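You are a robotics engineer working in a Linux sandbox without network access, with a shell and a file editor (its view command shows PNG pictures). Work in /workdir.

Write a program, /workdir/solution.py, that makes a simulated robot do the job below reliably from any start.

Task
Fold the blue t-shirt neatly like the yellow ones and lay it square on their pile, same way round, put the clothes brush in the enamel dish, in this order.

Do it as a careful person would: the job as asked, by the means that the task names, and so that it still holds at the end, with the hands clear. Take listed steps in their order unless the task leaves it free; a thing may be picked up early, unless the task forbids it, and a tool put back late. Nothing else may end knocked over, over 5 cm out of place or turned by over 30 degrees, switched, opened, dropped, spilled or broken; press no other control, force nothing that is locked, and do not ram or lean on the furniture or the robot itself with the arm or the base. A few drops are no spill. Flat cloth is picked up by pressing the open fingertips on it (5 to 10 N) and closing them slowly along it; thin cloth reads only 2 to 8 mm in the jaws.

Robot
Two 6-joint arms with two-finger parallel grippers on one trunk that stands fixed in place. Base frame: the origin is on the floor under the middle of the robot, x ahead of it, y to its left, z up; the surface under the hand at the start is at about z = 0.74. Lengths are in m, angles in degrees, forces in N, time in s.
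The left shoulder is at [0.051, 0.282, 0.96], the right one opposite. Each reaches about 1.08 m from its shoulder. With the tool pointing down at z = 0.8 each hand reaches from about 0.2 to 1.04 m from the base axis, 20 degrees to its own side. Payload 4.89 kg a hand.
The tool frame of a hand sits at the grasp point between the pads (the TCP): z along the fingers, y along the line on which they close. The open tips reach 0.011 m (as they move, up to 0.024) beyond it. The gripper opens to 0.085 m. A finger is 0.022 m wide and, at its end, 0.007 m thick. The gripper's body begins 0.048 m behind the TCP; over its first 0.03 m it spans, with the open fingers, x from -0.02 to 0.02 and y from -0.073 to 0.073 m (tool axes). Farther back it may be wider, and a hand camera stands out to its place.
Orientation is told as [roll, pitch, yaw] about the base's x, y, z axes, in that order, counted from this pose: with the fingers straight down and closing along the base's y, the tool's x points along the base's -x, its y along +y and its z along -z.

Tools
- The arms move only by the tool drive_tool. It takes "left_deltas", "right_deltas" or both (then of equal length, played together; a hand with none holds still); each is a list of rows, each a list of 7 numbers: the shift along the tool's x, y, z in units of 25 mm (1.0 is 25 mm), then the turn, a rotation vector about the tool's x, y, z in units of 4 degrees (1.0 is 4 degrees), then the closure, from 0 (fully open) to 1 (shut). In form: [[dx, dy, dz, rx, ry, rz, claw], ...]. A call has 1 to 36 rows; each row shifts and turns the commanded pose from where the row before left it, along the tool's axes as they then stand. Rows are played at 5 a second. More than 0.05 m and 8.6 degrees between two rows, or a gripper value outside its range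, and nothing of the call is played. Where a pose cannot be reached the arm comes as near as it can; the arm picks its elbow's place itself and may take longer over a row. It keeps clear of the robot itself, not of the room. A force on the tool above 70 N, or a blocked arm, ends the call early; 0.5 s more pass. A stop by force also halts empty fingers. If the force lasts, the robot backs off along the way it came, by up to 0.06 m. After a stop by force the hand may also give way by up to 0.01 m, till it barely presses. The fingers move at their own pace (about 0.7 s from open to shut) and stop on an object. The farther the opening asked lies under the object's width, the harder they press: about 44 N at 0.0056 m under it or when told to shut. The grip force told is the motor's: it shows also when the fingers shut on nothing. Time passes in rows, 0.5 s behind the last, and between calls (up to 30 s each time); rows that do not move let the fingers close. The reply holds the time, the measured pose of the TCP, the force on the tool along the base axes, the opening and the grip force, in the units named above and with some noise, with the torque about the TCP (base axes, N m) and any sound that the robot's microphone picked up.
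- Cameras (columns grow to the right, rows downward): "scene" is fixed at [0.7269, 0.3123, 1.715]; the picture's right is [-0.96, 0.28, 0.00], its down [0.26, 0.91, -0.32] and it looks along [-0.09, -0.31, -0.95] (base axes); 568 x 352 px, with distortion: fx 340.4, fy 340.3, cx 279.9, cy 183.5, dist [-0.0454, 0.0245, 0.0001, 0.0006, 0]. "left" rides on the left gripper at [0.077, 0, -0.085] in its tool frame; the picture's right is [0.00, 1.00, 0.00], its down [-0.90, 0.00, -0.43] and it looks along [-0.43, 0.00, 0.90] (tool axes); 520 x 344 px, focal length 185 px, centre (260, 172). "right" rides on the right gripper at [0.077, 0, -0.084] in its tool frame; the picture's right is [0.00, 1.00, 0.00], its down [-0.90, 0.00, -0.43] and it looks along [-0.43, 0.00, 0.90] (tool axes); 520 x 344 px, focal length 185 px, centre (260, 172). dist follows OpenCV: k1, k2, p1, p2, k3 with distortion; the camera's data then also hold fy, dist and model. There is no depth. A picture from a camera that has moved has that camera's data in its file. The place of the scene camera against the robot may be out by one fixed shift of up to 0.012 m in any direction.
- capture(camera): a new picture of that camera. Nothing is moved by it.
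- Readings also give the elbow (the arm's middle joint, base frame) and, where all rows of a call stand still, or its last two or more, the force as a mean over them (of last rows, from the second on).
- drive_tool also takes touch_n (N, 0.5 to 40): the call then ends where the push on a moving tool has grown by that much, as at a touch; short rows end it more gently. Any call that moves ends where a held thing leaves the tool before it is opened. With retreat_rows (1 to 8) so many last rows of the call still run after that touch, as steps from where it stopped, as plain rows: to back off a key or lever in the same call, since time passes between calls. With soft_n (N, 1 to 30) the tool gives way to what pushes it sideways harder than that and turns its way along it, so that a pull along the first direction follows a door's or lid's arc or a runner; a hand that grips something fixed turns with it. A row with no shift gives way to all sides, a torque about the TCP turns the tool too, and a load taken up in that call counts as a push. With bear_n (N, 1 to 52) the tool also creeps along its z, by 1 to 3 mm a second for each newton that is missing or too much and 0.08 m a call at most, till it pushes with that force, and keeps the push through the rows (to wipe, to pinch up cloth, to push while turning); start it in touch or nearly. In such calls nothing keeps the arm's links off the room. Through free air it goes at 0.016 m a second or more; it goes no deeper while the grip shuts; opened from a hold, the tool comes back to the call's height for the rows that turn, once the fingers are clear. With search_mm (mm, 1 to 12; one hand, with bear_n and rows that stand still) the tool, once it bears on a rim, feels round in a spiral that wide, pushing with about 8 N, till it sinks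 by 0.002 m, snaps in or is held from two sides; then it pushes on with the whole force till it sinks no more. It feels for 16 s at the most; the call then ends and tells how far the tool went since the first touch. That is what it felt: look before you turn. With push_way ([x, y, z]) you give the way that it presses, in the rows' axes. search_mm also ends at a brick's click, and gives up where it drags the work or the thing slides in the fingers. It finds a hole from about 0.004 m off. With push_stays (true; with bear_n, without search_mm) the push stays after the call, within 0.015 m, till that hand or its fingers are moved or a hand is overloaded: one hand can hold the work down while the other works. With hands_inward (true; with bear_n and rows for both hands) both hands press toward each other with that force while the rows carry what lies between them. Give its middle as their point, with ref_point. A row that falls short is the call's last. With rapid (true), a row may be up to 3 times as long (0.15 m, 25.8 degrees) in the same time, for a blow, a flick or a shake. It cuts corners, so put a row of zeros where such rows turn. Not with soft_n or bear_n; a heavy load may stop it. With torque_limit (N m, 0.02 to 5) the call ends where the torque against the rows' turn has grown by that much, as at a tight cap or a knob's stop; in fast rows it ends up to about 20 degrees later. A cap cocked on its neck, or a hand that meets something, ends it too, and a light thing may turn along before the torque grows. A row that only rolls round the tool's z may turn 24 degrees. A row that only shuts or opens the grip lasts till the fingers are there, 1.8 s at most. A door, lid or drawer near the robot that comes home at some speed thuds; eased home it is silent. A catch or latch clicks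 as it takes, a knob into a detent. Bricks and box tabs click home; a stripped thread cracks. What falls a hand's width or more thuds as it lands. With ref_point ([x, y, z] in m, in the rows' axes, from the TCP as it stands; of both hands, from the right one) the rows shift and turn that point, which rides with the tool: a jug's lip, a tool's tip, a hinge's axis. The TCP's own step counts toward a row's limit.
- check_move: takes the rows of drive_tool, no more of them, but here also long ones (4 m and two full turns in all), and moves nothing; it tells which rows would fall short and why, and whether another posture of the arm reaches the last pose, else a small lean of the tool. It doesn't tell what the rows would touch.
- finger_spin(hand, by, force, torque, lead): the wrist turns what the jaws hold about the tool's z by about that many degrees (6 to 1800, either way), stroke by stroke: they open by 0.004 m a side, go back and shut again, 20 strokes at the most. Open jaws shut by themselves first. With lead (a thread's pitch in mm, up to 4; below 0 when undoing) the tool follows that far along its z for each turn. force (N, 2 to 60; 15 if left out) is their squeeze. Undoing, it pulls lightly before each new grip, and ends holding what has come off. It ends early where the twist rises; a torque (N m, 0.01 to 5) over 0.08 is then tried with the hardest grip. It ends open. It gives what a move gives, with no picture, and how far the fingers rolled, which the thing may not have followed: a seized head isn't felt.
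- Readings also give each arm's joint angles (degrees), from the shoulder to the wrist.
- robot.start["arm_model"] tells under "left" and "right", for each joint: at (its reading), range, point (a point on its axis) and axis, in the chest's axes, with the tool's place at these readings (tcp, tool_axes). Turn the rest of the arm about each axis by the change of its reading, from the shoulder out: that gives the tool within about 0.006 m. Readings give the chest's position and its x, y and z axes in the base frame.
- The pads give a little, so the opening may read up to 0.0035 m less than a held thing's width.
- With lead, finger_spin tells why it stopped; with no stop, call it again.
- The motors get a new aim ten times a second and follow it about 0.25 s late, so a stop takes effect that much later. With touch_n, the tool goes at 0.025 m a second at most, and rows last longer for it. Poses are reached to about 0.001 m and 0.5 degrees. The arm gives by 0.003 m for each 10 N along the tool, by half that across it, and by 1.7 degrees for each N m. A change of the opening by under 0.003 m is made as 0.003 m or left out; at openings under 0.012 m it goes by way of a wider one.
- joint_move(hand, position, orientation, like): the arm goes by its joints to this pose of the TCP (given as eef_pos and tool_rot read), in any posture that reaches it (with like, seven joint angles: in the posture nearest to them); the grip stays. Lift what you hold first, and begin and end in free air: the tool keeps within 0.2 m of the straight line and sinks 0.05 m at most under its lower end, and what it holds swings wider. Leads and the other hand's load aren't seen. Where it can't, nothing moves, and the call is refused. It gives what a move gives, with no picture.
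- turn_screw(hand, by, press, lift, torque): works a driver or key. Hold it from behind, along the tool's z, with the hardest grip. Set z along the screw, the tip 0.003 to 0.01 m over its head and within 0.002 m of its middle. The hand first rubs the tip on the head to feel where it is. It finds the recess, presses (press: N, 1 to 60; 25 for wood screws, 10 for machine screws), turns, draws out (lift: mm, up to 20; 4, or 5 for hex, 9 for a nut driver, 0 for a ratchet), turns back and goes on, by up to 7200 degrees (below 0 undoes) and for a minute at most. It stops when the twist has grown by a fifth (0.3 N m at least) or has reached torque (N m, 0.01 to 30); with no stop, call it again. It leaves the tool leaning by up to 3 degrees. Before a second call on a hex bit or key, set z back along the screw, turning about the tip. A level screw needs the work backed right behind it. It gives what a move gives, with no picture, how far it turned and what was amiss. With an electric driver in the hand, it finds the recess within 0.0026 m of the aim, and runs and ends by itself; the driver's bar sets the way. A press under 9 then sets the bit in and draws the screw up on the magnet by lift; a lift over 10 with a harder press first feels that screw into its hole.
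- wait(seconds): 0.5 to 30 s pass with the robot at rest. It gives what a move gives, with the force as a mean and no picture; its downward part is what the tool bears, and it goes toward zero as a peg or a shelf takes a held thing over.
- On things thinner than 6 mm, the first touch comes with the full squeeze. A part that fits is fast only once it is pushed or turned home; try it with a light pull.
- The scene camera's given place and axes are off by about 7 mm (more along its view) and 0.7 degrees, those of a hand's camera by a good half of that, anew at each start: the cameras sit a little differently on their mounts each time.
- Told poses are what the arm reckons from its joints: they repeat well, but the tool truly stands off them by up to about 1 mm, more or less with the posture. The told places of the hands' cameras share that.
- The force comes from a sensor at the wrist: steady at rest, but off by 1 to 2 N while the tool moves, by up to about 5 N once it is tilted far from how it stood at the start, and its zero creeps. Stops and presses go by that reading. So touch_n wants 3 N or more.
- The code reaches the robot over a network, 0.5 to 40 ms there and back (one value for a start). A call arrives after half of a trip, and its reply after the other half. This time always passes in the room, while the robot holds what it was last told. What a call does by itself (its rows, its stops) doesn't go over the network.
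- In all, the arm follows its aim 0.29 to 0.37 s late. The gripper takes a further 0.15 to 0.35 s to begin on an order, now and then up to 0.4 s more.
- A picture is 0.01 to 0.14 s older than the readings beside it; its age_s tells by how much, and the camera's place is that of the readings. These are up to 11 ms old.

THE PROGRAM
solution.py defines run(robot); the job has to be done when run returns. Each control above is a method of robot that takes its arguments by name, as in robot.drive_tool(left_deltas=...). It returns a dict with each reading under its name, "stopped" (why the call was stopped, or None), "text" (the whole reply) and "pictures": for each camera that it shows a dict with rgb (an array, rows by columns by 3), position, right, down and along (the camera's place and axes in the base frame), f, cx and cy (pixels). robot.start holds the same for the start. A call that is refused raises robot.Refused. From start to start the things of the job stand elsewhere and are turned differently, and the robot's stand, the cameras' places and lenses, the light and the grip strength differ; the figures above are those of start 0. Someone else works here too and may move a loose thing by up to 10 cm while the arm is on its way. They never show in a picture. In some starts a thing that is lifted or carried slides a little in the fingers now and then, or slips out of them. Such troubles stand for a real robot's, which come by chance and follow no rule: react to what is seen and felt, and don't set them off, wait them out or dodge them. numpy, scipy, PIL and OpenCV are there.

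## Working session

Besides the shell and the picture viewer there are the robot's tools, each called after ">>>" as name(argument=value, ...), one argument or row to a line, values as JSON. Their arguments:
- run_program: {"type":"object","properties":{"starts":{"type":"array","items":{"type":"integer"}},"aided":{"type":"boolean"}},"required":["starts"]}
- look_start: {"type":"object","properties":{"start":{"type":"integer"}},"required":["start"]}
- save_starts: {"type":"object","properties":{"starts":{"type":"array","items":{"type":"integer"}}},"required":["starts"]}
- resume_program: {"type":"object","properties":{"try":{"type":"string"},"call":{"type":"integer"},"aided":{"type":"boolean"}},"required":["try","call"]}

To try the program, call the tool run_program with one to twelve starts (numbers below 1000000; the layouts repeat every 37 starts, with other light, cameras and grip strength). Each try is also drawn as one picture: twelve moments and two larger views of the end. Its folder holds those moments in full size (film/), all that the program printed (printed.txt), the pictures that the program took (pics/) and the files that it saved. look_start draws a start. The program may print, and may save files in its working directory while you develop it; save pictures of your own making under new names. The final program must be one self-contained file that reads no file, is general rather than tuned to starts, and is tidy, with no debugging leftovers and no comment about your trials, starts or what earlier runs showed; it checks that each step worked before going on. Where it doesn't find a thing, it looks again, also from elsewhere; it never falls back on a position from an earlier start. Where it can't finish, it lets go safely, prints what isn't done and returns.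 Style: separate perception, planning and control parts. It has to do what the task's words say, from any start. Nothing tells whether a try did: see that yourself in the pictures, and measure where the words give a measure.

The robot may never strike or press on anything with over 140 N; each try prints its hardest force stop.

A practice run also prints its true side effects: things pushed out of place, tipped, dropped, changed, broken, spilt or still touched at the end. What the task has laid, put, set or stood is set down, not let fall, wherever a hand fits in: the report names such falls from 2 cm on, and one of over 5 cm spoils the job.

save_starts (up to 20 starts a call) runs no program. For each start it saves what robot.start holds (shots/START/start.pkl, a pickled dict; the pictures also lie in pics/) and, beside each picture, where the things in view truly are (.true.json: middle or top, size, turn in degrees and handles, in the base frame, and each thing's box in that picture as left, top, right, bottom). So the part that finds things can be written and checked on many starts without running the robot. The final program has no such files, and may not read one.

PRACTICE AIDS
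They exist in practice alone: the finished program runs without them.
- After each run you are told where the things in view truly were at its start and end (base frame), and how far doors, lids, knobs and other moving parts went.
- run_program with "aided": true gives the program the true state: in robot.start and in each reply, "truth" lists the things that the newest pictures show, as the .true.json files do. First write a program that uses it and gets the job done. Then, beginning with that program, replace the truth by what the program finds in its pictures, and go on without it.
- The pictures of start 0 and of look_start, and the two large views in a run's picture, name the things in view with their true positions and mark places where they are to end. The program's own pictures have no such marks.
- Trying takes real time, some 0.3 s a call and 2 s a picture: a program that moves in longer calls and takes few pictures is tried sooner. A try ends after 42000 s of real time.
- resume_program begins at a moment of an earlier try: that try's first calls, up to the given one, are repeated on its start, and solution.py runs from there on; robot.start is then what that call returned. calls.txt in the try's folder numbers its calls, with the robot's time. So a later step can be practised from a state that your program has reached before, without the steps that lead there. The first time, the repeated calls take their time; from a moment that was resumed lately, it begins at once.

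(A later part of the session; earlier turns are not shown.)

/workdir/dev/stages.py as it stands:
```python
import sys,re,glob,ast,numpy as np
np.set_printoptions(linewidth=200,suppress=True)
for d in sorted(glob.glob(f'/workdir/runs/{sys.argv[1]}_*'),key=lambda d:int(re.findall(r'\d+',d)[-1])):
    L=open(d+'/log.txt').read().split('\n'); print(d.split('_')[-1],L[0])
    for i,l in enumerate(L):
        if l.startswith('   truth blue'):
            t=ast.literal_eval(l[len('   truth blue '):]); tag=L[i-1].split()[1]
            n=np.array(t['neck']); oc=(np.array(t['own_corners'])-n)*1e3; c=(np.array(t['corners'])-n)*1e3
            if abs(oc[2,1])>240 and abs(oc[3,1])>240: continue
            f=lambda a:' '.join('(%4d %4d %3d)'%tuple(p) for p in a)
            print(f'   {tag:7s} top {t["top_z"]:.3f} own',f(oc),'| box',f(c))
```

>>> run_program(
  starts=[0,31,11,2,25,19,1,7,8,9,10,15],
)

```text
start 0: the program ran to its end; ended at 130 s after 86 calls; force stops 0; side effects: none; picture: runs/009_start0/film.png
truly, at the start (base frame, m): blue t-shirt middle [0.776, 0.09, 0.742], its own corners (two of the hem, then the upper outer ends) [[0.545, 0.257, 0.742], [0.545, -0.076, 0.742], [0.891, -0.162, 0.743], [0.891, 0.342, 0.743]], the middle of its top edge [0.979, 0.09, 0.742], 100% lying open; clothes brush middle [0.68, 0.33, 0.755], turned -124.0 degrees; enamel dish top [0.9, -0.29, 0.744], turned -90.0 degrees; folded yellow t-shirt middle [0.655, -0.301, 0.771], turned -88.0 degrees; folded yellow t-shirt middle [0.666, -0.308, 0.75], turned -91.0 degrees
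truly, at the end (base frame, m): blue t-shirt middle [0.644, -0.303, 0.798], its own corners (two of the hem, then the upper outer ends) [[0.73, -0.232, 0.786], [0.737, -0.332, 0.786], [0.664, -0.294, 0.809], [0.702, -0.331, 0.814]], the middle of its top edge [0.753, -0.309, 0.783], 26% lying open; clothes brush middle [0.894, -0.293, 0.759], turned -89.0 degrees; enamel dish top [0.9, -0.29, 0.744], turned -90.0 degrees; enamel dish middle [0.9, -0.29, 0.75], turned -90.0 degrees; folded yellow t-shirt middle [0.655, -0.301, 0.771], turned -88.0 degrees; folded yellow t-shirt middle [0.666, -0.308, 0.75], turned -91.0 degrees
truly, parts that move: green mailer right inner wall turns from 90 (shut) to 0 (open) degrees: 0 at the start, 0 to 0 on the way, 0 at the end
{'GRIP_INSET': 0.05}
packet overhang [ -3.   6. -12.   3.] widths [166, 172, 182, 188, 192]

start 31: the program ran to its end; ended at 136 s after 86 calls; force stops 0; side effects: none; picture: runs/009_start31/film.png
truly, at the start (base frame, m): blue t-shirt middle [0.776, 0.14, 0.742], its own corners (two of the hem, then the upper outer ends) [[0.545, 0.307, 0.742], [0.545, -0.026, 0.742], [0.891, -0.112, 0.743], [0.891, 0.392, 0.743]], the middle of its top edge [0.979, 0.14, 0.742], 100% lying open; clothes brush middle [0.751, 0.411, 0.755], turned 62.0 degrees; enamel dish top [0.9, -0.24, 0.744], turned -90.0 degrees; folded yellow t-shirt middle [0.665, -0.259, 0.771], turned -97.0 degrees; folded yellow t-shirt middle [0.674, -0.274, 0.75], turned -100.0 degrees; peanut sweet middle [0.64, 0.675, 0.749], turned -87.0 degrees
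truly, at the end (base frame, m): blue t-shirt middle [0.651, -0.253, 0.797], its own corners (two of the hem, then the upper outer ends) [[0.729, -0.215, 0.787], [0.744, -0.311, 0.79], [0.69, -0.237, 0.787], [0.702, -0.299, 0.807]], the middle of its top edge [0.762, -0.266, 0.783], 27% lying open; clothes brush middle [0.902, -0.238, 0.759], turned 90.0 degrees; enamel dish top [0.9, -0.24, 0.744], turned -90.0 degrees; enamel dish middle [0.9, -0.24, 0.75], turned -90.0 degrees; peanut sweet middle [0.64, 0.675, 0.749], turned -87.0 degrees; folded yellow t-shirt middle [0.665, -0.259, 0.771], turned -97.0 degrees; folded yellow t-shirt middle [0.674, -0.274, 0.75], turned -100.0 degrees; coconut bar middle [0.76, 0.675, 0.749], turned -87.0 degrees; green mailer right inner wall middle [0.661, 0.803, 0.741], turned to 0.0 degrees (shut 90.0, open 0.0); green mailer right wall top middle [0.661, 0.835, 0.741], turned to 0.0 degrees (shut 90.0, open 0.0); green mailer right front ear middle [0.579, 0.876, 0.741], turned to -0.0 degrees (shut 90.0, open 0.0); green mailer right outer wall middle [0.661, 0.867, 0.741], turned to -0.0 degrees (shut 90.0, open 0.0)
truly, parts that move: green mailer right inner wall turns from 90 (shut) to 0 (open) degrees: 0 at the start, 0 to 0 on the way, 0 at the end; green mailer right wall top turns from 90 (shut) to 0 (open) degrees: 0 at the start, 0 to 0 on the way, 0 at the end; green mailer right front ear turns from 90 (shut) to 0 (open) degrees: -0 at the start, -0 to -0 on the way, -0 at the end; green mailer right outer wall turns from 90 (shut) to 0 (open) degrees: -0 at the start, -0 to -0 on the way, -0 at the end
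{'GRIP_INSET': 0.04}
packet overhang [  1.  -3. -10.   9.] widths [167, 173, 179, 191, 187]

start 11: the program ran to its end; ended at 141 s after 88 calls; force stops 0; side effects: none; picture: runs/009_start11/film.png
truly, at the start (base frame, m): blue t-shirt middle [0.776, 0.14, 0.742], its own corners (two of the hem, then the upper outer ends) [[0.545, 0.307, 0.742], [0.545, -0.026, 0.742], [0.891, -0.112, 0.743], [0.891, 0.392, 0.743]], the middle of its top edge [0.979, 0.14, 0.742], 100% lying open; clothes brush middle [0.657, 0.487, 0.755], turned 100.0 degrees; enamel dish top [0.9, -0.24, 0.744], turned -90.0 degrees; folded yellow t-shirt middle [0.666, -0.218, 0.771], turned -82.0 degrees; folded yellow t-shirt middle [0.68, -0.22, 0.75], turned -85.0 degrees; peanut sweet middle [0.64, 0.675, 0.749], turned -87.0 degrees; coconut bar middle [0.76, 0.675, 0.749], turned -87.0 degrees; green mailer right inner wall middle [0.661, 0.803, 0.741], turned to 0.0 degrees (shut 90.0, open 0.0); green mailer right wall top middle [0.661, 0.835, 0.741], turned to 0.0 degrees (shut 90.0, open 0.0)
truly, at the end (base frame, m): blue t-shirt middle [0.651, -0.222, 0.798], its own corners (two of the hem, then the upper outer ends) [[0.741, -0.151, 0.788], [0.725, -0.279, 0.799], [0.697, -0.234, 0.814], [0.696, -0.221, 0.789]], the middle of its top edge [0.762, -0.203, 0.783], 28% lying open; clothes brush middle [0.9, -0.239, 0.759], turned 90.0 degrees; enamel dish top [0.9, -0.24, 0.744], turned -90.0 degrees; enamel dish middle [0.9, -0.24, 0.75], turned -90.0 degrees; peanut sweet middle [0.64, 0.675, 0.749], turned -87.0 degrees; folded yellow t-shirt middle [0.666, -0.218, 0.771], turned -82.0 degrees; folded yellow t-shirt middle [0.68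, -0.22, 0.75], turned -85.0 degrees; coconut bar middle [0.76, 0.675, 0.749], turned -87.0 degrees; green mailer right inner wall middle [0.661, 0.803, 0.741], turned to 0.0 degrees (shut 90.0, open 0.0); green mailer right wall top middle [0.661, 0.835, 0.741], turned to 0.0 degrees (shut 90.0, open 0.0); green mailer right front ear middle [0.579, 0.876, 0.741], turned to -0.0 degrees (shut 90.0, open 0.0); green mailer right outer wall middle [0.661, 0.867, 0.741], turned to -0.0 degrees (shut 90.0, open 0.0)
truly, parts that move: green mailer right inner wall turns from 90 (shut) to 0 (open) degrees: 0 at the start, 0 to 0 on the way, 0 at the end; green mailer right wall top turns from 90 (shut) to 0 (open) degrees: 0 at the start, 0 to 0 on the way, 0 at the end; green mailer right outer wall turns from 90 (shut) to 0 (open) degrees: -0 at the start, -0 to -0 on the way, -0 at the end; green mailer right front ear turns from 90 (shut) to 0 (open) degrees: -0 at the start, -0 to -0 on the way, -0 at the end; green mailer right back ear turns from 90 (shut) to 0 (open) degrees: 0 at the start, 0 to 0 on the way, 0 at the end; green mailer right lid wing turns from 90 (shut) to 0 (open) degrees: 0 at the start, 0 to 0 on the way, 0 at the end
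{'GRIP_INSET': 0.05, 'DRAG': {1: 0, -1: 0.03}}
packet overhang [  3.   7. -11.   2.] widths [170, 176, 184, 191, 186]

start 2: the program ran to its end; ended at 131 s after 82 calls; force stops 0; side effects: none; picture: runs/009_start2/film.png
truly, at the start (base frame, m): blue t-shirt middle [0.776, 0.24, 0.742], its own corners (two of the hem, then the upper outer ends) [[0.545, 0.407, 0.742], [0.545, 0.074, 0.742], [0.891, -0.012, 0.743], [0.891, 0.492, 0.743]], the middle of its top edge [0.979, 0.24, 0.742], 100% lying open; clothes brush middle [0.667, 0.588, 0.755], turned -170.0 degrees; enamel dish top [0.9, -0.14, 0.744], turned -90.0 degrees; folded yellow t-shirt middle [0.659, -0.123, 0.771], turned -95.0 degrees; folded yellow t-shirt middle [0.668, -0.136, 0.75], turned -98.0 degrees
truly, at the end (base frame, m): blue t-shirt middle [0.645, -0.122, 0.797], its own corners (two of the hem, then the upper outer ends) [[0.739, -0.075, 0.785], [0.734, -0.165, 0.787], [0.69, -0.119, 0.788], [0.676, -0.166, 0.801]], the middle of its top edge [0.758, -0.136, 0.783], 26% lying open; clothes brush middle [0.903, -0.14, 0.759], turned 90.0 degrees; enamel dish top [0.9, -0.14, 0.744], turned -90.0 degrees; enamel dish middle [0.9, -0.14, 0.75], turned -90.0 degrees; folded yellow t-shirt middle [0.659, -0.123, 0.771], turned -95.0 degrees; folded yellow t-shirt middle [0.668, -0.136, 0.75], turned -98.0 degrees; peanut sweet middle [0.64, 0.775, 0.749], turned -87.0 degrees; coconut bar middle [0.76, 0.775, 0.749], turned -87.0 degrees
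truly, parts that move: green mailer right inner wall turns from 90 (shut) to 0 (open) degrees: 0 at the start, 0 to 0 on the way, 0 at the end; green mailer right wall top turns from 90 (shut) to 0 (open) degrees: 0 at the start, 0 to 0 on the way, 0 at the end; green mailer right outer wall turns from 90 (shut) to 0 (open) degrees: -0 at the start, -0 to -0 on the way, -0 at the end; green mailer right back ear turns from 90 (shut) to 0 (open) degrees: 0 at the start, 0 to 0 on the way, 0 at the end; green mailer right front ear turns from 90 (shut) to 0 (open) degrees: -0 at the start, -0 to -0 on the way, -0 at the end; green mailer right lid wing turns from 90 (shut) to 0 (open) degrees: 0 at the start, 0 to 0 on the way, 0 at the end
{'GRIP_INSET': 0.05, 'DRAG': {1: 0.02, -1: 0.04}}
packet overhang [ 3. -2. -8.  2.] widths [164, 170, 179, 184, 178]

start 25: the program ran to its end; ended at 85 s after 58 calls; force stops 0; side effects: child tee is still touched; picture: runs/009_start25/film.png
truly, at the start (base frame, m): blue t-shirt middle [0.776, 0.24, 0.742], its own corners (two of the hem, then the upper outer ends) [[0.545, 0.407, 0.742], [0.545, 0.074, 0.742], [0.891, -0.012, 0.743], [0.891, 0.492, 0.743]], the middle of its top edge [0.979, 0.24, 0.742], 100% lying open; clothes brush middle [0.721, 0.464, 0.755], turned -85.0 degrees; enamel dish top [0.9, -0.14, 0.744], turned -90.0 degrees; folded yellow t-shirt middle [0.662, -0.111, 0.771], turned -88.0 degrees; folded yellow t-shirt middle [0.673, -0.118, 0.75], turned -90.0 degrees; enamel dish middle [0.9, -0.14, 0.75], turned -90.0 degrees
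truly, at the end (base frame, m): blue t-shirt middle [0.786, -0.109, 0.926], its own corners (two of the hem, then the upper outer ends) [[0.76, -0.067, 0.818], [0.785, -0.124, 0.853], [0.778, -0.09, 0.867], [0.796, -0.15, 0.881]], the middle of its top edge [0.827, -0.121, 0.803], 9% lying open; clothes brush middle [0.721, 0.464, 0.755], turned -85.0 degrees; enamel dish top [0.9, -0.14, 0.744], turned -90.0 degrees; folded yellow t-shirt middle [0.662, -0.111, 0.771], turned -88.0 degrees; folded yellow t-shirt middle [0.674, -0.118, 0.75], turned -90.0 degrees; enamel dish middle [0.9, -0.14, 0.75], turned -90.0 degrees
{'TAPER': 0.016, 'HEM_EXTRA': 0, 'DRAG': {1: 0, -1: 0.04}}
  job.lay_on_pile()
    ~~~~~~~~~~~~~~~^^
  File "solution.py", line 921, in lay_on_pile
    raise Unfinished("the shirt slipped out of a hand")
<run_path>.Unfinished: the shirt slipped out of a hand

start 19: the program ran to its end; ended at 129 s after 84 calls; force stops 0; side effects: none; picture: runs/009_start19/film.png
truly, at the start (base frame, m): blue t-shirt middle [0.826, 0.14, 0.742], its own corners (two of the hem, then the upper outer ends) [[0.595, 0.307, 0.742], [0.595, -0.026, 0.742], [0.941, -0.112, 0.743], [0.941, 0.392, 0.743]], the middle of its top edge [1.029, 0.14, 0.742], 100% lying open; clothes brush middle [0.774, 0.384, 0.755], turned -77.0 degrees; enamel dish top [0.95, -0.24, 0.744], turned -90.0 degrees; folded yellow t-shirt middle [0.71, -0.225, 0.771], turned -85.0 degrees; folded yellow t-shirt middle [0.724, -0.23, 0.75], turned -88.0 degrees; peanut sweet middle [0.69, 0.675, 0.749], turned -87.0 degrees
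truly, at the end (base frame, m): blue t-shirt middle [0.697, -0.226, 0.796], its own corners (two of the hem, then the upper outer ends) [[0.787, -0.158, 0.792], [0.779, -0.27, 0.791], [0.74, -0.195, 0.792], [0.758, -0.258, 0.805]], the middle of its top edge [0.813, -0.217, 0.783], 29% lying open; clothes brush middle [0.95, -0.245, 0.759], turned -90.0 degrees; enamel dish top [0.95, -0.24, 0.744], turned -90.0 degrees; enamel dish middle [0.95, -0.24, 0.75], turned -90.0 degrees; folded yellow t-shirt middle [0.724, -0.23, 0.75], turned -88.0 degrees; peanut sweet middle [0.69, 0.675, 0.749], turned -87.0 degrees; coconut bar middle [0.81, 0.675, 0.749], turned -87.0 degrees; green mailer right inner wall middle [0.711, 0.803, 0.741], turned to 0.0 degrees (shut 90.0, open 0.0); green mailer right wall top middle [0.711, 0.835, 0.741], turned to 0.0 degrees (shut 90.0, open 0.0); green mailer right front ear middle [0.629, 0.876, 0.741], turned to -0.0 degrees (shut 90.0, open 0.0); green mailer right outer wall middle [0.711, 0.867, 0.741], turned to -0.0 degrees (shut 90.0, open 0.0)
truly, parts that move: green mailer right inner wall turns from 90 (shut) to 0 (open) degrees: 0 at the start, 0 to 0 on the way, 0 at the end; green mailer right wall top turns from 90 (shut) to 0 (open) degrees: 0 at the start, 0 to 0 on the way, 0 at the end; green mailer right front ear turns from 90 (shut) to 0 (open) degrees: -0 at the start, -0 to -0 on the way, -0 at the end; green mailer right outer wall turns from 90 (shut) to 0 (open) degrees: -0 at the start, -0 to -0 on the way, -0 at the end
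{'TAPER': 0.016, 'HEM_EXTRA': 0}
packet overhang [ 1.  5. -7.  8.] widths [173, 175, 182, 192, 198]

start 1: the program ran to its end; ended at 128 s after 86 calls; force stops 0; side effects: none; picture: runs/009_start1/film.png
truly, at the start (base frame, m): blue t-shirt middle [0.776, 0.14, 0.742], its own corners (two of the hem, then the upper outer ends) [[0.545, 0.307, 0.742], [0.545, -0.026, 0.742], [0.891, -0.112, 0.743], [0.891, 0.392, 0.743]], the middle of its top edge [0.979, 0.14, 0.742], 100% lying open; clothes brush middle [0.617, 0.409, 0.755], turned -72.0 degrees; enamel dish top [0.9, -0.24, 0.744], turned -90.0 degrees; folded yellow t-shirt middle [0.662, -0.265, 0.771], turned -84.0 degrees; folded yellow t-shirt middle [0.675, -0.268, 0.75], turned -87.0 degrees; enamel dish middle [0.9, -0.24, 0.75], turned -90.0 degrees
truly, at the end (base frame, m): blue t-shirt middle [0.649, -0.268, 0.798], its own corners (two of the hem, then the upper outer ends) [[0.734, -0.187, 0.789], [0.724, -0.309, 0.788], [0.685, -0.304, 0.811], [0.693, -0.285, 0.804]], the middle of its top edge [0.762, -0.259, 0.783], 27% lying open; clothes brush middle [0.897, -0.241, 0.759], turned -90.0 degrees; enamel dish top [0.9, -0.24, 0.744], turned -90.0 degrees; enamel dish middle [0.9, -0.24, 0.75], turned -90.0 degrees; peanut sweet middle [0.64, 0.675, 0.749], turned -87.0 degrees; folded yellow t-shirt middle [0.662, -0.265, 0.771], turned -84.0 degrees; folded yellow t-shirt middle [0.675, -0.268, 0.75], turned -87.0 degrees; coconut bar middle [0.76, 0.675, 0.749], turned -87.0 degrees; green mailer right inner wall middle [0.661, 0.803, 0.741], turned to 0.0 degrees (shut 90.0, open 0.0); green mailer right wall top middle [0.661, 0.835, 0.741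], turned to 0.0 degrees (shut 90.0, open 0.0); green mailer right front ear middle [0.579, 0.876, 0.741], turned to -0.0 degrees (shut 90.0, open 0.0); green mailer right outer wall middle [0.661, 0.867, 0.741], turned to -0.0 degrees (shut 90.0, open 0.0)
truly, parts that move: green mailer right inner wall turns from 90 (shut) to 0 (open) degrees: 0 at the start, 0 to 0 on the way, 0 at the end; green mailer right wall top turns from 90 (shut) to 0 (open) degrees: 0 at the start, 0 to 0 on the way, 0 at the end; green mailer right front ear turns from 90 (shut) to 0 (open) degrees: -0 at the start, -0 to -0 on the way, -0 at the end; green mailer right outer wall turns from 90 (shut) to 0 (open) degrees: -0 at the start, -0 to -0 on the way, -0 at the end
{'TAPER': 0.033, 'HEM_EXTRA': 0.008}
packet overhang [ 2.  5. -9.  8.] widths [159, 169, 179, 195, 191]

start 7: the program ran to its end; ended at 131 s after 86 calls; force stops 0; side effects: none; picture: runs/009_start7/film.png
truly, at the start (base frame, m): blue t-shirt middle [0.776, 0.14, 0.742], its own corners (two of the hem, then the upper outer ends) [[0.545, 0.307, 0.742], [0.545, -0.026, 0.742], [0.891, -0.112, 0.743], [0.891, 0.392, 0.743]], the middle of its top edge [0.979, 0.14, 0.742], 100% lying open; clothes brush middle [0.76, 0.434, 0.755], turned 30.0 degrees; enamel dish top [0.9, -0.24, 0.744], turned -90.0 degrees; folded yellow t-shirt middle [0.671, -0.23, 0.771], turned -86.0 degrees; folded yellow t-shirt middle [0.684, -0.234, 0.75], turned -88.0 degrees; enamel dish middle [0.9, -0.24, 0.75], turned -90.0 degrees
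truly, at the end (base frame, m): blue t-shirt middle [0.656, -0.234, 0.795], its own corners (two of the hem, then the upper outer ends) [[0.724, -0.151, 0.787], [0.765, -0.296, 0.787], [0.691, -0.193, 0.787], [0.707, -0.274, 0.796]], the middle of its top edge [0.769, -0.223, 0.783], 29% lying open; clothes brush middle [0.896, -0.241, 0.759], turned 90.0 degrees; enamel dish top [0.9, -0.24, 0.744], turned -90.0 degrees; enamel dish middle [0.9, -0.24, 0.75], turned -90.0 degrees; peanut sweet middle [0.64, 0.675, 0.749], turned -87.0 degrees; folded yellow t-shirt middle [0.671, -0.23, 0.771], turned -86.0 degrees; folded yellow t-shirt middle [0.684, -0.234, 0.75], turned -88.0 degrees; coconut bar middle [0.76, 0.675, 0.749], turned -87.0 degrees; green mailer right inner wall middle [0.661, 0.803, 0.741], turned to 0.0 degrees (shut 90.0, open 0.0); green mailer right wall top middle [0.661, 0.835, 0.741], turned to 0.0 degrees (shut 90.0, open 0.0); green mailer right front ear middle [0.579, 0.876, 0.741], turned to -0.0 degrees (shut 90.0, open 0.0); green mailer right outer wall middle [0.661, 0.867, 0.741], turned to -0.0 degrees (shut 90.0, open 0.0)
truly, parts that move: green mailer right inner wall turns from 90 (shut) to 0 (open) degrees: 0 at the start, 0 to 0 on the way, 0 at the end; green mailer right outer wall turns from 90 (shut) to 0 (open) degrees: -0 at the start, -0 to -0 on the way, -0 at the end; green mailer right wall top turns from 90 (shut) to 0 (open) degrees: 0 at the start, 0 to 0 on the way, 0 at the end; green mailer right front ear turns from 90 (shut) to 0 (open) degrees: -0 at the start, -0 to -0 on the way, -0 at the end; green mailer right back ear turns from 90 (shut) to 0 (open) degrees: 0 at the start, 0 to 0 on the way,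 0 at the end
{'TUCK': 'old'}
packet overhang [ 1.  9. -7. 18.] widths [170, 180, 192, 209, 191]

start 8: the program ran to its end; ended at 130 s after 82 calls; force stops 0; side effects: none; picture: runs/009_start8/film.png
truly, at the start (base frame, m): blue t-shirt middle [0.776, 0.14, 0.742], its own corners (two of the hem, then the upper outer ends) [[0.545, 0.307, 0.742], [0.545, -0.026, 0.742], [0.891, -0.112, 0.743], [0.891, 0.392, 0.743]], the middle of its top edge [0.979, 0.14, 0.742], 100% lying open; clothes brush middle [0.675, 0.376, 0.755], turned -144.0 degrees; enamel dish top [0.9, -0.24, 0.744], turned -90.0 degrees; folded yellow t-shirt middle [0.661, -0.239, 0.771], turned -89.0 degrees; folded yellow t-shirt middle [0.671, -0.247, 0.75], turned -92.0 degrees; enamel dish middle [0.9, -0.24, 0.75], turned -90.0 degrees; peanut sweet middle [0.64, 0.675, 0.749], turned -87.0 degrees
truly, at the end (base frame, m): blue t-shirt middle [0.648, -0.233, 0.796], its own corners (two of the hem, then the upper outer ends) [[0.747, -0.15, 0.795], [0.742, -0.319, 0.788], [0.683, -0.217, 0.787], [0.709, -0.26, 0.792]], the middle of its top edge [0.761, -0.222, 0.783], 29% lying open; clothes brush middle [0.903, -0.236, 0.759], turned -89.0 degrees; enamel dish top [0.9, -0.24, 0.744], turned -90.0 degrees; enamel dish middle [0.9, -0.24, 0.75], turned -90.0 degrees; peanut sweet middle [0.64, 0.675, 0.749], turned -87.0 degrees; folded yellow t-shirt middle [0.661, -0.239, 0.771], turned -89.0 degrees; folded yellow t-shirt middle [0.671, -0.247, 0.75], turned -92.0 degrees
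truly, parts that move: green mailer right inner wall turns from 90 (shut) to 0 (open) degrees: 0 at the start, 0 to 0 on the way, 0 at the end
{'GRIP_INSET': 0.03, 'DRAG': {1: 0.02, -1: 0.02}}
packet overhang [ 2.  7. -4. 20.] widths [176, 182, 194, 208, 208]

start 9: the program ran to its end; ended at 137 s after 88 calls; force stops 0; side effects: none; picture: runs/009_start9/film.png
truly, at the start (base frame, m): blue t-shirt middle [0.776, 0.14, 0.742], its own corners (two of the hem, then the upper outer ends) [[0.545, 0.307, 0.742], [0.545, -0.026, 0.742], [0.891, -0.112, 0.743], [0.891, 0.392, 0.743]], the middle of its top edge [0.979, 0.14, 0.742], 100% lying open; clothes brush middle [0.775, 0.444, 0.755], turned -87.0 degrees; enamel dish top [0.9, -0.24, 0.744], turned -90.0 degrees; folded yellow t-shirt middle [0.664, -0.226, 0.771], turned -84.0 degrees; folded yellow t-shirt middle [0.678, -0.229, 0.75], turned -87.0 degrees
truly, at the end (base frame, m): blue t-shirt middle [0.646, -0.238, 0.798], its own corners (two of the hem, then the upper outer ends) [[0.738, -0.175, 0.787], [0.732, -0.274, 0.786], [0.673, -0.285, 0.821], [0.688, -0.266, 0.804]], the middle of its top edge [0.762, -0.224, 0.783], 27% lying open; clothes brush middle [0.896, -0.244, 0.759], turned -90.0 degrees; enamel dish top [0.9, -0.24, 0.744], turned -90.0 degrees; enamel dish middle [0.9, -0.24, 0.75], turned -90.0 degrees; peanut sweet middle [0.64, 0.675, 0.749], turned -87.0 degrees; folded yellow t-shirt middle [0.664, -0.226, 0.771], turned -84.0 degrees; folded yellow t-shirt middle [0.678, -0.229, 0.75], turned -87.0 degrees; coconut bar middle [0.76, 0.675, 0.749], turned -87.0 degrees; green mailer right inner wall middle [0.661, 0.803, 0.741], turned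 to 0.0 degrees (shut 90.0, open 0.0)
truly, parts that move: green mailer right inner wall turns from 90 (shut) to 0 (open) degrees: 0 at the start, 0 to 0 on the way, 0 at the end
{'LAY_PITCH': 10}
packet overhang [ 4. 15. -8. -9.] widths [172, 174, 177, 188, 176]

start 10: the program ran to its end; ended at 131 s after 86 calls; force stops 0; side effects: none; picture: runs/009_start10/film.png
truly, at the start (base frame, m): blue t-shirt middle [0.776, 0.14, 0.742], its own corners (two of the hem, then the upper outer ends) [[0.545, 0.307, 0.742], [0.545, -0.026, 0.742], [0.891, -0.112, 0.743], [0.891, 0.392, 0.743]], the middle of its top edge [0.979, 0.14, 0.742], 100% lying open; clothes brush middle [0.695, 0.374, 0.755], turned -46.0 degrees; enamel dish top [0.9, -0.24, 0.744], turned -90.0 degrees; folded yellow t-shirt middle [0.667, -0.25, 0.771], turned -96.0 degrees; folded yellow t-shirt middle [0.676, -0.264, 0.75], turned -99.0 degrees; peanut sweet middle [0.64, 0.675, 0.749], turned -87.0 degrees; enamel dish middle [0.9, -0.24, 0.75], turned -90.0 degrees
truly, at the end (base frame, m): blue t-shirt middle [0.653, -0.249, 0.797], its own corners (two of the hem, then the upper outer ends) [[0.752, -0.185, 0.788], [0.729, -0.297, 0.785], [0.692, -0.221, 0.786], [0.712, -0.282, 0.804]], the middle of its top edge [0.767, -0.272, 0.783], 27% lying open; clothes brush middle [0.895, -0.243, 0.759], turned -90.0 degrees; enamel dish top [0.9, -0.24, 0.744], turned -90.0 degrees; enamel dish middle [0.9, -0.24, 0.75], turned -90.0 degrees; peanut sweet middle [0.64, 0.675, 0.749], turned -87.0 degrees; folded yellow t-shirt middle [0.667, -0.25, 0.771], turned -96.0 degrees; folded yellow t-shirt middle [0.676, -0.264, 0.75], turned -99.0 degrees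; coconut bar middle [0.76, 0.675, 0.749], turned -87.0 degrees; green mailer right outer wall middle [0.661, 0.867, 0.741], turned to -0.0 degrees (shut 90.0, open 0.0)
truly, parts that move: green mailer right inner wall turns from 90 (shut) to 0 (open) degrees: 0 at the start, 0 to 0 on the way, 0 at the end; green mailer right outer wall turns from 90 (shut) to 0 (open) degrees: -0 at the start, -0 to -0 on the way, -0 at the end
{'LAY_PITCH': 45, 'SPREAD': -0.005}
packet overhang [ 3.  1. -8.  5.] widths [153, 167, 177, 189, 188]

start 15: the program ran to its end; ended at 126 s after 83 calls; force stops 0; side effects: none; picture: runs/009_start15/film.png
truly, at the start (base frame, m): blue t-shirt middle [0.776, 0.14, 0.742], its own corners (two of the hem, then the upper outer ends) [[0.545, 0.307, 0.742], [0.545, -0.026, 0.742], [0.891, -0.112, 0.743], [0.891, 0.392, 0.743]], the middle of its top edge [0.979, 0.14, 0.742], 100% lying open; clothes brush middle [0.648, 0.344, 0.755], turned -105.0 degrees; enamel dish top [0.9, -0.24, 0.744], turned -90.0 degrees; folded yellow t-shirt middle [0.665, -0.216, 0.771], turned -91.0 degrees; folded yellow t-shirt middle [0.676, -0.226, 0.75], turned -94.0 degrees; peanut sweet middle [0.64, 0.675, 0.749], turned -87.0 degrees; enamel dish middle [0.9, -0.24, 0.75], turned -90.0 degrees
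truly, at the end (base frame, m): blue t-shirt middle [0.648, -0.217, 0.797], its own corners (two of the hem, then the upper outer ends) [[0.739, -0.17, 0.786], [0.739, -0.261, 0.787], [0.686, -0.19, 0.791], [0.675, -0.267, 0.805]], the middle of its top edge [0.76, -0.229, 0.783], 27% lying open; clothes brush middle [0.902, -0.241, 0.759], turned -91.0 degrees; enamel dish top [0.9, -0.24, 0.744], turned -90.0 degrees; enamel dish middle [0.9, -0.24, 0.75], turned -90.0 degrees; peanut sweet middle [0.64, 0.675, 0.749], turned -87.0 degrees; folded yellow t-shirt middle [0.665, -0.216, 0.771], turned -91.0 degrees; folded yellow t-shirt middle [0.676, -0.226, 0.75], turned -94.0 degrees; coconut bar middle [0.76, 0.675, 0.749], turned -87.0 degrees; green mailer right inner wall middle [0.661, 0.803, 0.741], turned to 0.0 degrees (shut 90.0, open 0.0); green mailer right wall top middle [0.661, 0.835, 0.741], turned to 0.0 degrees (shut 90.0, open 0.0); green mailer right front ear middle [0.579, 0.876, 0.741], turned to -0.0 degrees (shut 90.0, open 0.0); green mailer right outer wall middle [0.661, 0.867, 0.741], turned to -0.0 degrees (shut 90.0, open 0.0)
truly, parts that move: green mailer right inner wall turns from 90 (shut) to 0 (open) degrees: 0 at the start, 0 to 0 on the way, 0 at the end; green mailer right wall top turns from 90 (shut) to 0 (open) degrees: 0 at the start, 0 to 0 on the way, 0 at the end; green mailer right front ear turns from 90 (shut) to 0 (open) degrees: -0 at the start, -0 to -0 on the way, -0 at the end; green mailer right outer wall turns from 90 (shut) to 0 (open) degrees: -0 at the start, -0 to -0 on the way, -0 at the end
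{'TAPER': 0.02, 'HEM_EXTRA': 0.002, 'GRIP_INSET': 0.055, 'DRAG': {1: 0.01, -1: 0.03}}
packet overhang [ 3.  5. -8. -1.] widths [172, 175, 180, 183, 174]
```

```bash
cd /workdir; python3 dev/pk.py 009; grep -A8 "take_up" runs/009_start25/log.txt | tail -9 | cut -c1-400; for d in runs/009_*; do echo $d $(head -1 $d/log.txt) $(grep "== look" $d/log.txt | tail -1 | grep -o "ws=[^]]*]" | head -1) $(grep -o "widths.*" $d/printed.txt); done
```

```text
== take_up (call 57) True
#58 n=24 ['l', 'r'] t=85.0 rt=2760 l[0.7626, -0.0759, 1.0266] F[7.9, 39.4, 25.6] w0.0068 g16.8 r[0.7691, -0.1401, 1.0281] F[-7.2, -39.8, -26.0] w0.0099 g18.0
Traceback (most recent call last):
  File "solution.py", line 1107, in run
    try: _run(_R[0])
         ~~~~^^^^^^^
  File "solution.py", line 1041, in run
    job.lay_on_pile()
    ~~~~~~~~~~~~~~~^^
runs/009_start0 {'GRIP_INSET': 0.05} ws=[198, 186, 170, 160, 158] widths [166, 172, 182, 188, 192]
runs/009_start1 {'TAPER': 0.033, 'HEM_EXTRA': 0.008} ws=[196, 176, 160, 150, 144] widths [159, 169, 179, 195, 191]
runs/009_start10 {'LAY_PITCH': 45, 'SPREAD': -0.005} ws=[196, 180, 168, 154, 152] widths [153, 167, 177, 189, 188]
runs/009_start11 {'GRIP_INSET': 0.05, 'DRAG': {1: 0, -1: 0.03}} ws=[194, 178, 166, 153, 150] widths [170, 176, 184, 191, 186]
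runs/009_start15 {'TAPER': 0.02, 'HEM_EXTRA': 0.002, 'GRIP_INSET': 0.055, 'DRAG': {1: 0.01, -1: 0.03}} ws=[200, 184, 170, 162, 158] widths [172, 175, 180, 183, 174]
runs/009_start19 {'TAPER': 0.016, 'HEM_EXTRA': 0} ws=[184, 178, 170, 164, 160] widths [173, 175, 182, 192, 198]
runs/009_start2 {'GRIP_INSET': 0.05, 'DRAG': {1: 0.02, -1: 0.04}} ws=[202, 180, 166, 152, 150] widths [164, 170, 179, 184, 178]
runs/009_start25 {'TAPER': 0.016, 'HEM_EXTRA': 0, 'DRAG': {1: 0, -1: 0.04}} ws=[176, 164, 152, 152, 139]
runs/009_start31 {'GRIP_INSET': 0.04} ws=[192, 180, 167, 159, 158] widths [167, 173, 179, 191, 187]
runs/009_start7 {'TUCK': 'old'} ws=[200, 184, 172, 158, 152] widths [170, 180, 192, 209, 191]
runs/009_start8 {'GRIP_INSET': 0.03, 'DRAG': {1: 0.02, -1: 0.02}} ws=[190, 182, 174, 166, 162] widths [176, 182, 194, 208, 208]
runs/009_start9 {'LAY_PITCH': 10} ws=[196, 180, 170, 158, 154] widths [172, 174, 177, 188, 176]
```

View /workdir/view/m.png

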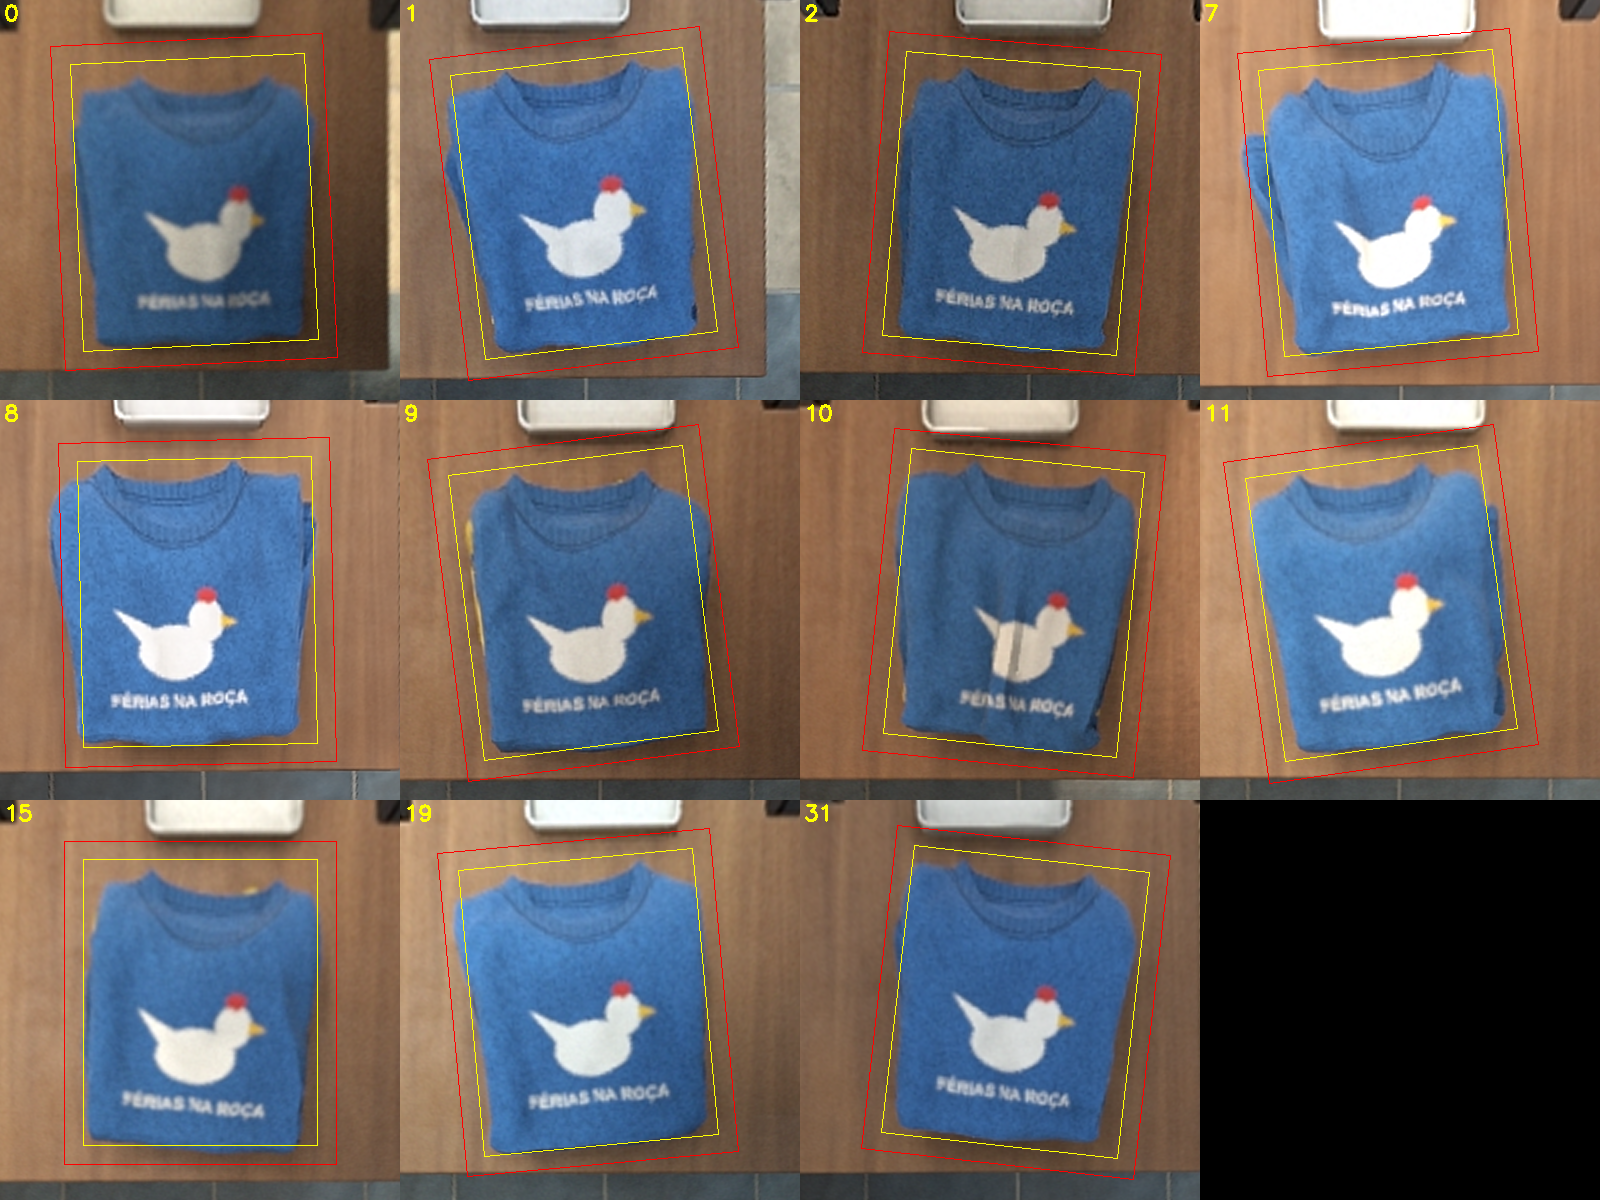

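```bash
cd /workdir && grep -v "truth\|check every" runs/009_start25/log.txt | cut -c1-190 | sed -n 8,60p; python3 dev/stages.py 009 | grep -v "^   look.* 2[45][0-9] " | cut -c1-170
```

```text
#9 n=8 ['l', 'r'] t=11.8 rt=46 l[0.9305, 0.1561, 0.8485] F[0.1, -1.0, 0.8] w0.0452 g0.1 r[0.5657, 0.1438, 0.8455] F[0.5, -0.4, -0.1] w0.0447 g0.1
== has_moved (call 11) False G(o=[0.545  0.2376] hd=0.4 w=0.3291 l=0.4374 ws=[328, 326, 326, 480, 362] whole=False)
#12 n=2 ['l', 'r'] t=12.9 rt=62 l[0.9295, 0.1577, 0.7721] F[0.3, -1.4, 0.7] w0.0452 g0.1 r[0.566, 0.1442, 0.7701] F[0.1, -0.1, 0.6] w0.0447 g0.1
#13 n=11 ['l', 'r', ('bear_n', 9.0)] t=16.6 rt=282 l[0.933, 0.1813, 0.7697] F[-0.2, -0.7, 10.6] w0.0039 g14.5 r[0.566, 0.167, 0.7665] F[0.8, 0.4, 9.5] w0.0044 g19.8
#14 n=1 ['l', 'r'] t=17.5 rt=334 l[0.9272, 0.1843, 0.784] F[-0.1, -1.2, 0.7] w0.0036 g13.6 r[0.5638, 0.1717, 0.7838] F[0.4, -0.3, -0.3] w0.0044 g20.0
== take_up (call 14) True
#15 n=9 ['l', 'r'] t=20.9 rt=502 l[0.9241, 0.3123, 0.9261] F[0.2, -1.8, 0.1] w0.0036 g14.1 r[0.5602, 0.2991, 0.9241] F[0.7, -0.4, -0.3] w0.0044 g19.6
#16 n=15 ['l', 'r'] t=25.4 rt=783 l[0.9302, 0.1374, 0.7816] F[-0.4, -0.6, 1.1] w0.0036 g13.9 r[0.5659, 0.1245, 0.7774] F[0.4, 0.0, 0.5] w0.0044 g19.8
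#17 n=2 ['l', 'r'] t=26.8 rt=855 l[0.9302, 0.1374, 0.7815] F[-0.1, -0.7, 0.9] w0.0247 g0.1 r[0.5659, 0.1245, 0.7774] F[0.3, 0.1, 0.2] w0.0252 g0.1
#18 n=4 ['l', 'r'] t=28.3 rt=898 l[0.9176, 0.1364, 0.8777] F[0.3, -1.3, 0.3] w0.0247 g0.1 r[0.5657, 0.1243, 0.8771] F[0.0, -0.1, -0.4] w0.0255 g0.1
#19 n=7 ['l', 'r'] t=30.4 rt=906 l[0.7632, 0.2388, 1.1309] F[0.2, -0.3, 0.2] w0.0848 g0.1 r[0.6593, -0.1128, 1.0417] F[0.0, 0.0, -0.1] w0.0853 g0.1
== look (call 21) G(o=[0.5456 0.2252] hd=1.9 w=0.2559 l=0.4333 ws=[256, 254, 248, 315, 272] whole=False) G(o=[ 0.5515 -0.1171] hd=2.6 w=0.1757 l=0.2165 ws=[166, 172, 176, 180, 180] whole=Tru
#23 n=11 ['l', 'r'] t=34.4 rt=922 l[0.9258, 0.2753, 0.8479] F[0.3, -1.5, 0.3] w0.0447 g0.1 r[0.5617, 0.2811, 0.8455] F[-0.2, -0.6, 0.4] w0.0452 g0.0
== has_moved (call 25) False G(o=[0.5456 0.2252] hd=1.9 w=0.2559 l=0.4333 ws=[256, 254, 248, 315, 272] whole=False)
#26 n=2 ['l', 'r'] t=35.7 rt=942 l[0.927, 0.2751, 0.7724] F[-0.2, -1.1, 0.4] w0.0447 g0.0 r[0.5644, 0.2818, 0.7698] F[-0.3, -0.1, 0.1] w0.0452 g0.1
#27 n=11 ['l', 'r', ('bear_n', 9.0)] t=39.6 rt=1112 l[0.9306, 0.2534, 0.7695] F[-0.7, 2.0, 10.8] w0.0047 g5.8 r[0.5646, 0.2596, 0.7665] F[0.9, 0.7, 10.1] w0.0047 g6.1
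#28 n=1 ['l', 'r'] t=40.4 rt=1151 l[0.9239, 0.247, 0.7847] F[0.8, -1.0, 0.3] w0.0044 g5.3 r[0.5629, 0.2538, 0.7827] F[0.4, -0.4, -0.2] w0.0044 g5.0
== take_up (call 28) True
#29 n=9 ['l', 'r'] t=43.7 rt=1300 l[0.9236, 0.1207, 0.9264] F[-0.1, -1.0, -0.1] w0.0044 g5.1 r[0.5605, 0.1257, 0.9232] F[0.6, 0.4, -0.5] w0.0044 g5.1
#30 n=13 ['l', 'r'] t=47.9 rt=1464 l[0.9263, 0.2549, 0.7808] F[-0.5, -1.7, 0.5] w0.0044 g5.2 r[0.5631, 0.2626, 0.7785] F[0.0, -0.5, 0.2] w0.0044 g5.3
#31 n=2 ['l', 'r'] t=49.3 rt=1520 l[0.9263, 0.2549, 0.7807] F[0.0, -1.5, 0.6] w0.0244 g0.2 r[0.5631, 0.2625, 0.7785] F[-0.1, -0.4, 0.1] w0.0252 g0.0
#32 n=4 ['l', 'r'] t=50.8 rt=1550 l[0.9135, 0.2556, 0.8771] F[0.3, -1.3, 0.1] w0.0244 g0.0 r[0.5632, 0.2625, 0.8781] F[0.0, -0.3, -0.4] w0.0252 g0.1
#33 n=10 ['l', 'r'] t=53.4 rt=1560 l[0.7621, 0.2326, 1.1311] F[0.5, -0.7, 0.0] w0.0853 g0.1 r[0.6603, -0.1127, 1.0415] F[-0.4, 0.4, 0.0] w0.0853 g0.0
== look (call 35) G(o=[0.5492 0.1839] hd=3.5 w=0.1686 l=0.4293 ws=[176, 164, 152, 148, 138] whole=True) G(o=[ 0.5519 -0.1173] hd=2.6 w=0.1757 l=0.2164 ws=[166, 172, 176, 180, 180] whole=True
#37 n=12 ['l', 'r'] t=56.6 rt=1573 l[0.754, 0.2323, 0.8487] F[6.6, 12.4, 3.1] w0.0452 g0.0 r[0.7544, 0.1629, 0.8449] F[-6.2, -12.0, -3.6] w0.0452 g0.0
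== has_moved (call 39) False G(o=[0.5492 0.1839] hd=3.5 w=0.1686 l=0.4293 ws=[176, 164, 152, 148, 138] whole=True)
#40 n=2 ['l', 'r'] t=58.0 rt=1613 l[0.7539, 0.2314, 0.7746] F[10.2, 18.6, 4.7] w0.0452 g0.1 r[0.7534, 0.1604, 0.7706] F[-9.0, -18.0, -3.6] w0.0452 g0.6
#41 n=11 ['l', 'r', ('bear_n', 9.0)] t=61.5 rt=1850 l[0.7766, 0.2329, 0.7733] F[10.9, 20.0, 6.8] w0.0052 g12.3 r[0.7787, 0.1626, 0.7693] F[-11.9, -20.0, 7.4] w0.0088 g19.6
#42 n=1 ['l', 'r'] t=62.3 rt=1916 l[0.7776, 0.2321, 0.7854] F[9.5, 32.8, -6.6] w0.0052 g12.3 r[0.7893, 0.1655, 0.7961] F[-12.2, -33.0, 2.1] w0.0081 g17.9
#43 n=1 ['l', 'r'] t=63.2 rt=1976 l[0.7735, 0.2294, 0.7711] F[1.1, 31.8, -2.4] w0.0052 g12.8 r[0.7789, 0.1599, 0.7819] F[-1.2, -32.4, 7.0] w0.0081 g17.7
#44 n=2 ['l', 'r'] t=64.6 rt=2069 l[0.7727, 0.2293, 0.7699] F[-2.3, 32.8, -11.9] w0.0247 g0.0 r[0.7773, 0.1583, 0.7804] F[2.9, -32.9, 16.0] w0.0247 g0.0
#45 n=5 ['l', 'r'] t=66.3 rt=2122 l[0.7791, 0.2365, 0.8713] F[23.7, 52.2, -14.0] w0.0252 g0.0 r[0.7982, 0.1757, 0.883] F[-23.2, -52.6, 13.3] w0.0247 g0.2 !! right hand out of reach, approach
== take_up (call 45) False
#46 n=12 ['l', 'r'] t=69.4 rt=2136 l[0.7395, 0.1427, 1.1249] F[0.0, -0.6, -0.7] w0.0853 g0.0 r[0.6281, -0.0897, 1.0787] F[0.3, 0.0, 0.1] w0.0853 g0.1
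#47 n=2 ['l'] t=70.4 rt=2141 l[0.7639, 0.1968, 1.1299] F[0.0, -0.8, -0.6] w0.0853 g0.0
#48 n=2 ['r'] t=71.5 rt=2145 r[0.6599, -0.1127, 1.0417] F[-0.5, 0.2, 0.8] w0.0853 g0.1
== look (call 50) G(o=[0.5952 0.1722] hd=7.8 w=0.1679 l=0.3882 ws=[176, 164, 152, 152, 139] whole=True) G(o=[ 0.5521 -0.117 ] hd=2.6 w=0.1761 l=0.2161 ws=[166, 172, 176, 180, 180] whole=True
#52 n=12 ['l', 'r'] t=74.7 rt=2163 l[0.7575, 0.2299, 0.848] F[3.6, 6.7, 1.5] w0.0452 g0.1 r[0.7597, 0.1579, 0.8456] F[-3.0, -6.7, -1.6] w0.0452 g0.1
== has_moved (call 54) False G(o=[0.5952 0.1722] hd=7.8 w=0.1679 l=0.3882 ws=[176, 164, 152, 152, 139] whole=True)
#55 n=2 ['l', 'r'] t=75.9 rt=2199 l[0.7567, 0.2288, 0.7736] F[3.9, 9.3, 3.8] w0.0452 g0.0 r[0.7594, 0.1556, 0.7718] F[-3.7, -8.6, -1.3] w0.0455 g0.3
#56 n=11 ['l', 'r', ('bear_n', 9.0)] t=78.7 rt=2439 l[0.7793, 0.2299, 0.7712] F[2.2, 11.6, 9.3] w0.0068 g16.8 r[0.7827, 0.1577, 0.7702] F[-4.9, -11.5, 7.2] w0.0112 g20.0
#57 n=1 ['l', 'r'] t=79.5 rt=2515 l[0.7831, 0.2317, 0.787] F[7.8, 20.0, -0.1] w0.0068 g17.5 r[0.789, 0.1587, 0.785] F[-8.0, -19.7, -0.8] w0.0104 g18.7
== take_up (call 57) True
#58 n=24 ['l', 'r'] t=85.0 rt=2760 l[0.7626, -0.0759, 1.0266] F[7.9, 39.4, 25.6] w0.0068 g16.8 r[0.7691, -0.1401, 1.0281] F[-7.2, -39.8, -26.0] w0.0099 g18.0
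Traceback (most recent call last):
  File "solution.py", line 1107, in run
    try: _run(_R[0])
         ~~~~^^^^^^^
  File "solution.py", line 1041, in run
    job.lay_on_pile()
    ~~~~~~~~~~~~~~~^^
  File "solution.py", line 921, in lay_on_pile
    raise Unfinished("the shirt slipped out of a hand")
start0 {'GRIP_INSET': 0.05}
start1 {'TAPER': 0.033, 'HEM_EXTRA': 0.008}
start2 {'GRIP_INSET': 0.05, 'DRAG': {1: 0.02, -1: 0.04}}
start7 {'TUCK': 'old'}
start8 {'GRIP_INSET': 0.03, 'DRAG': {1: 0.02, -1: 0.02}}
start9 {'LAY_PITCH': 10}
start10 {'LAY_PITCH': 45, 'SPREAD': -0.005}
start11 {'GRIP_INSET': 0.05, 'DRAG': {1: 0, -1: 0.03}}
start15 {'TAPER': 0.02, 'HEM_EXTRA': 0.002, 'GRIP_INSET': 0.055, 'DRAG': {1: 0.01, -1: 0.03}}
start19 {'TAPER': 0.016, 'HEM_EXTRA': 0}
start25 {'TAPER': 0.016, 'HEM_EXTRA': 0, 'DRAG': {1: 0, -1: 0.04}}
start31 {'GRIP_INSET': 0.04}
```

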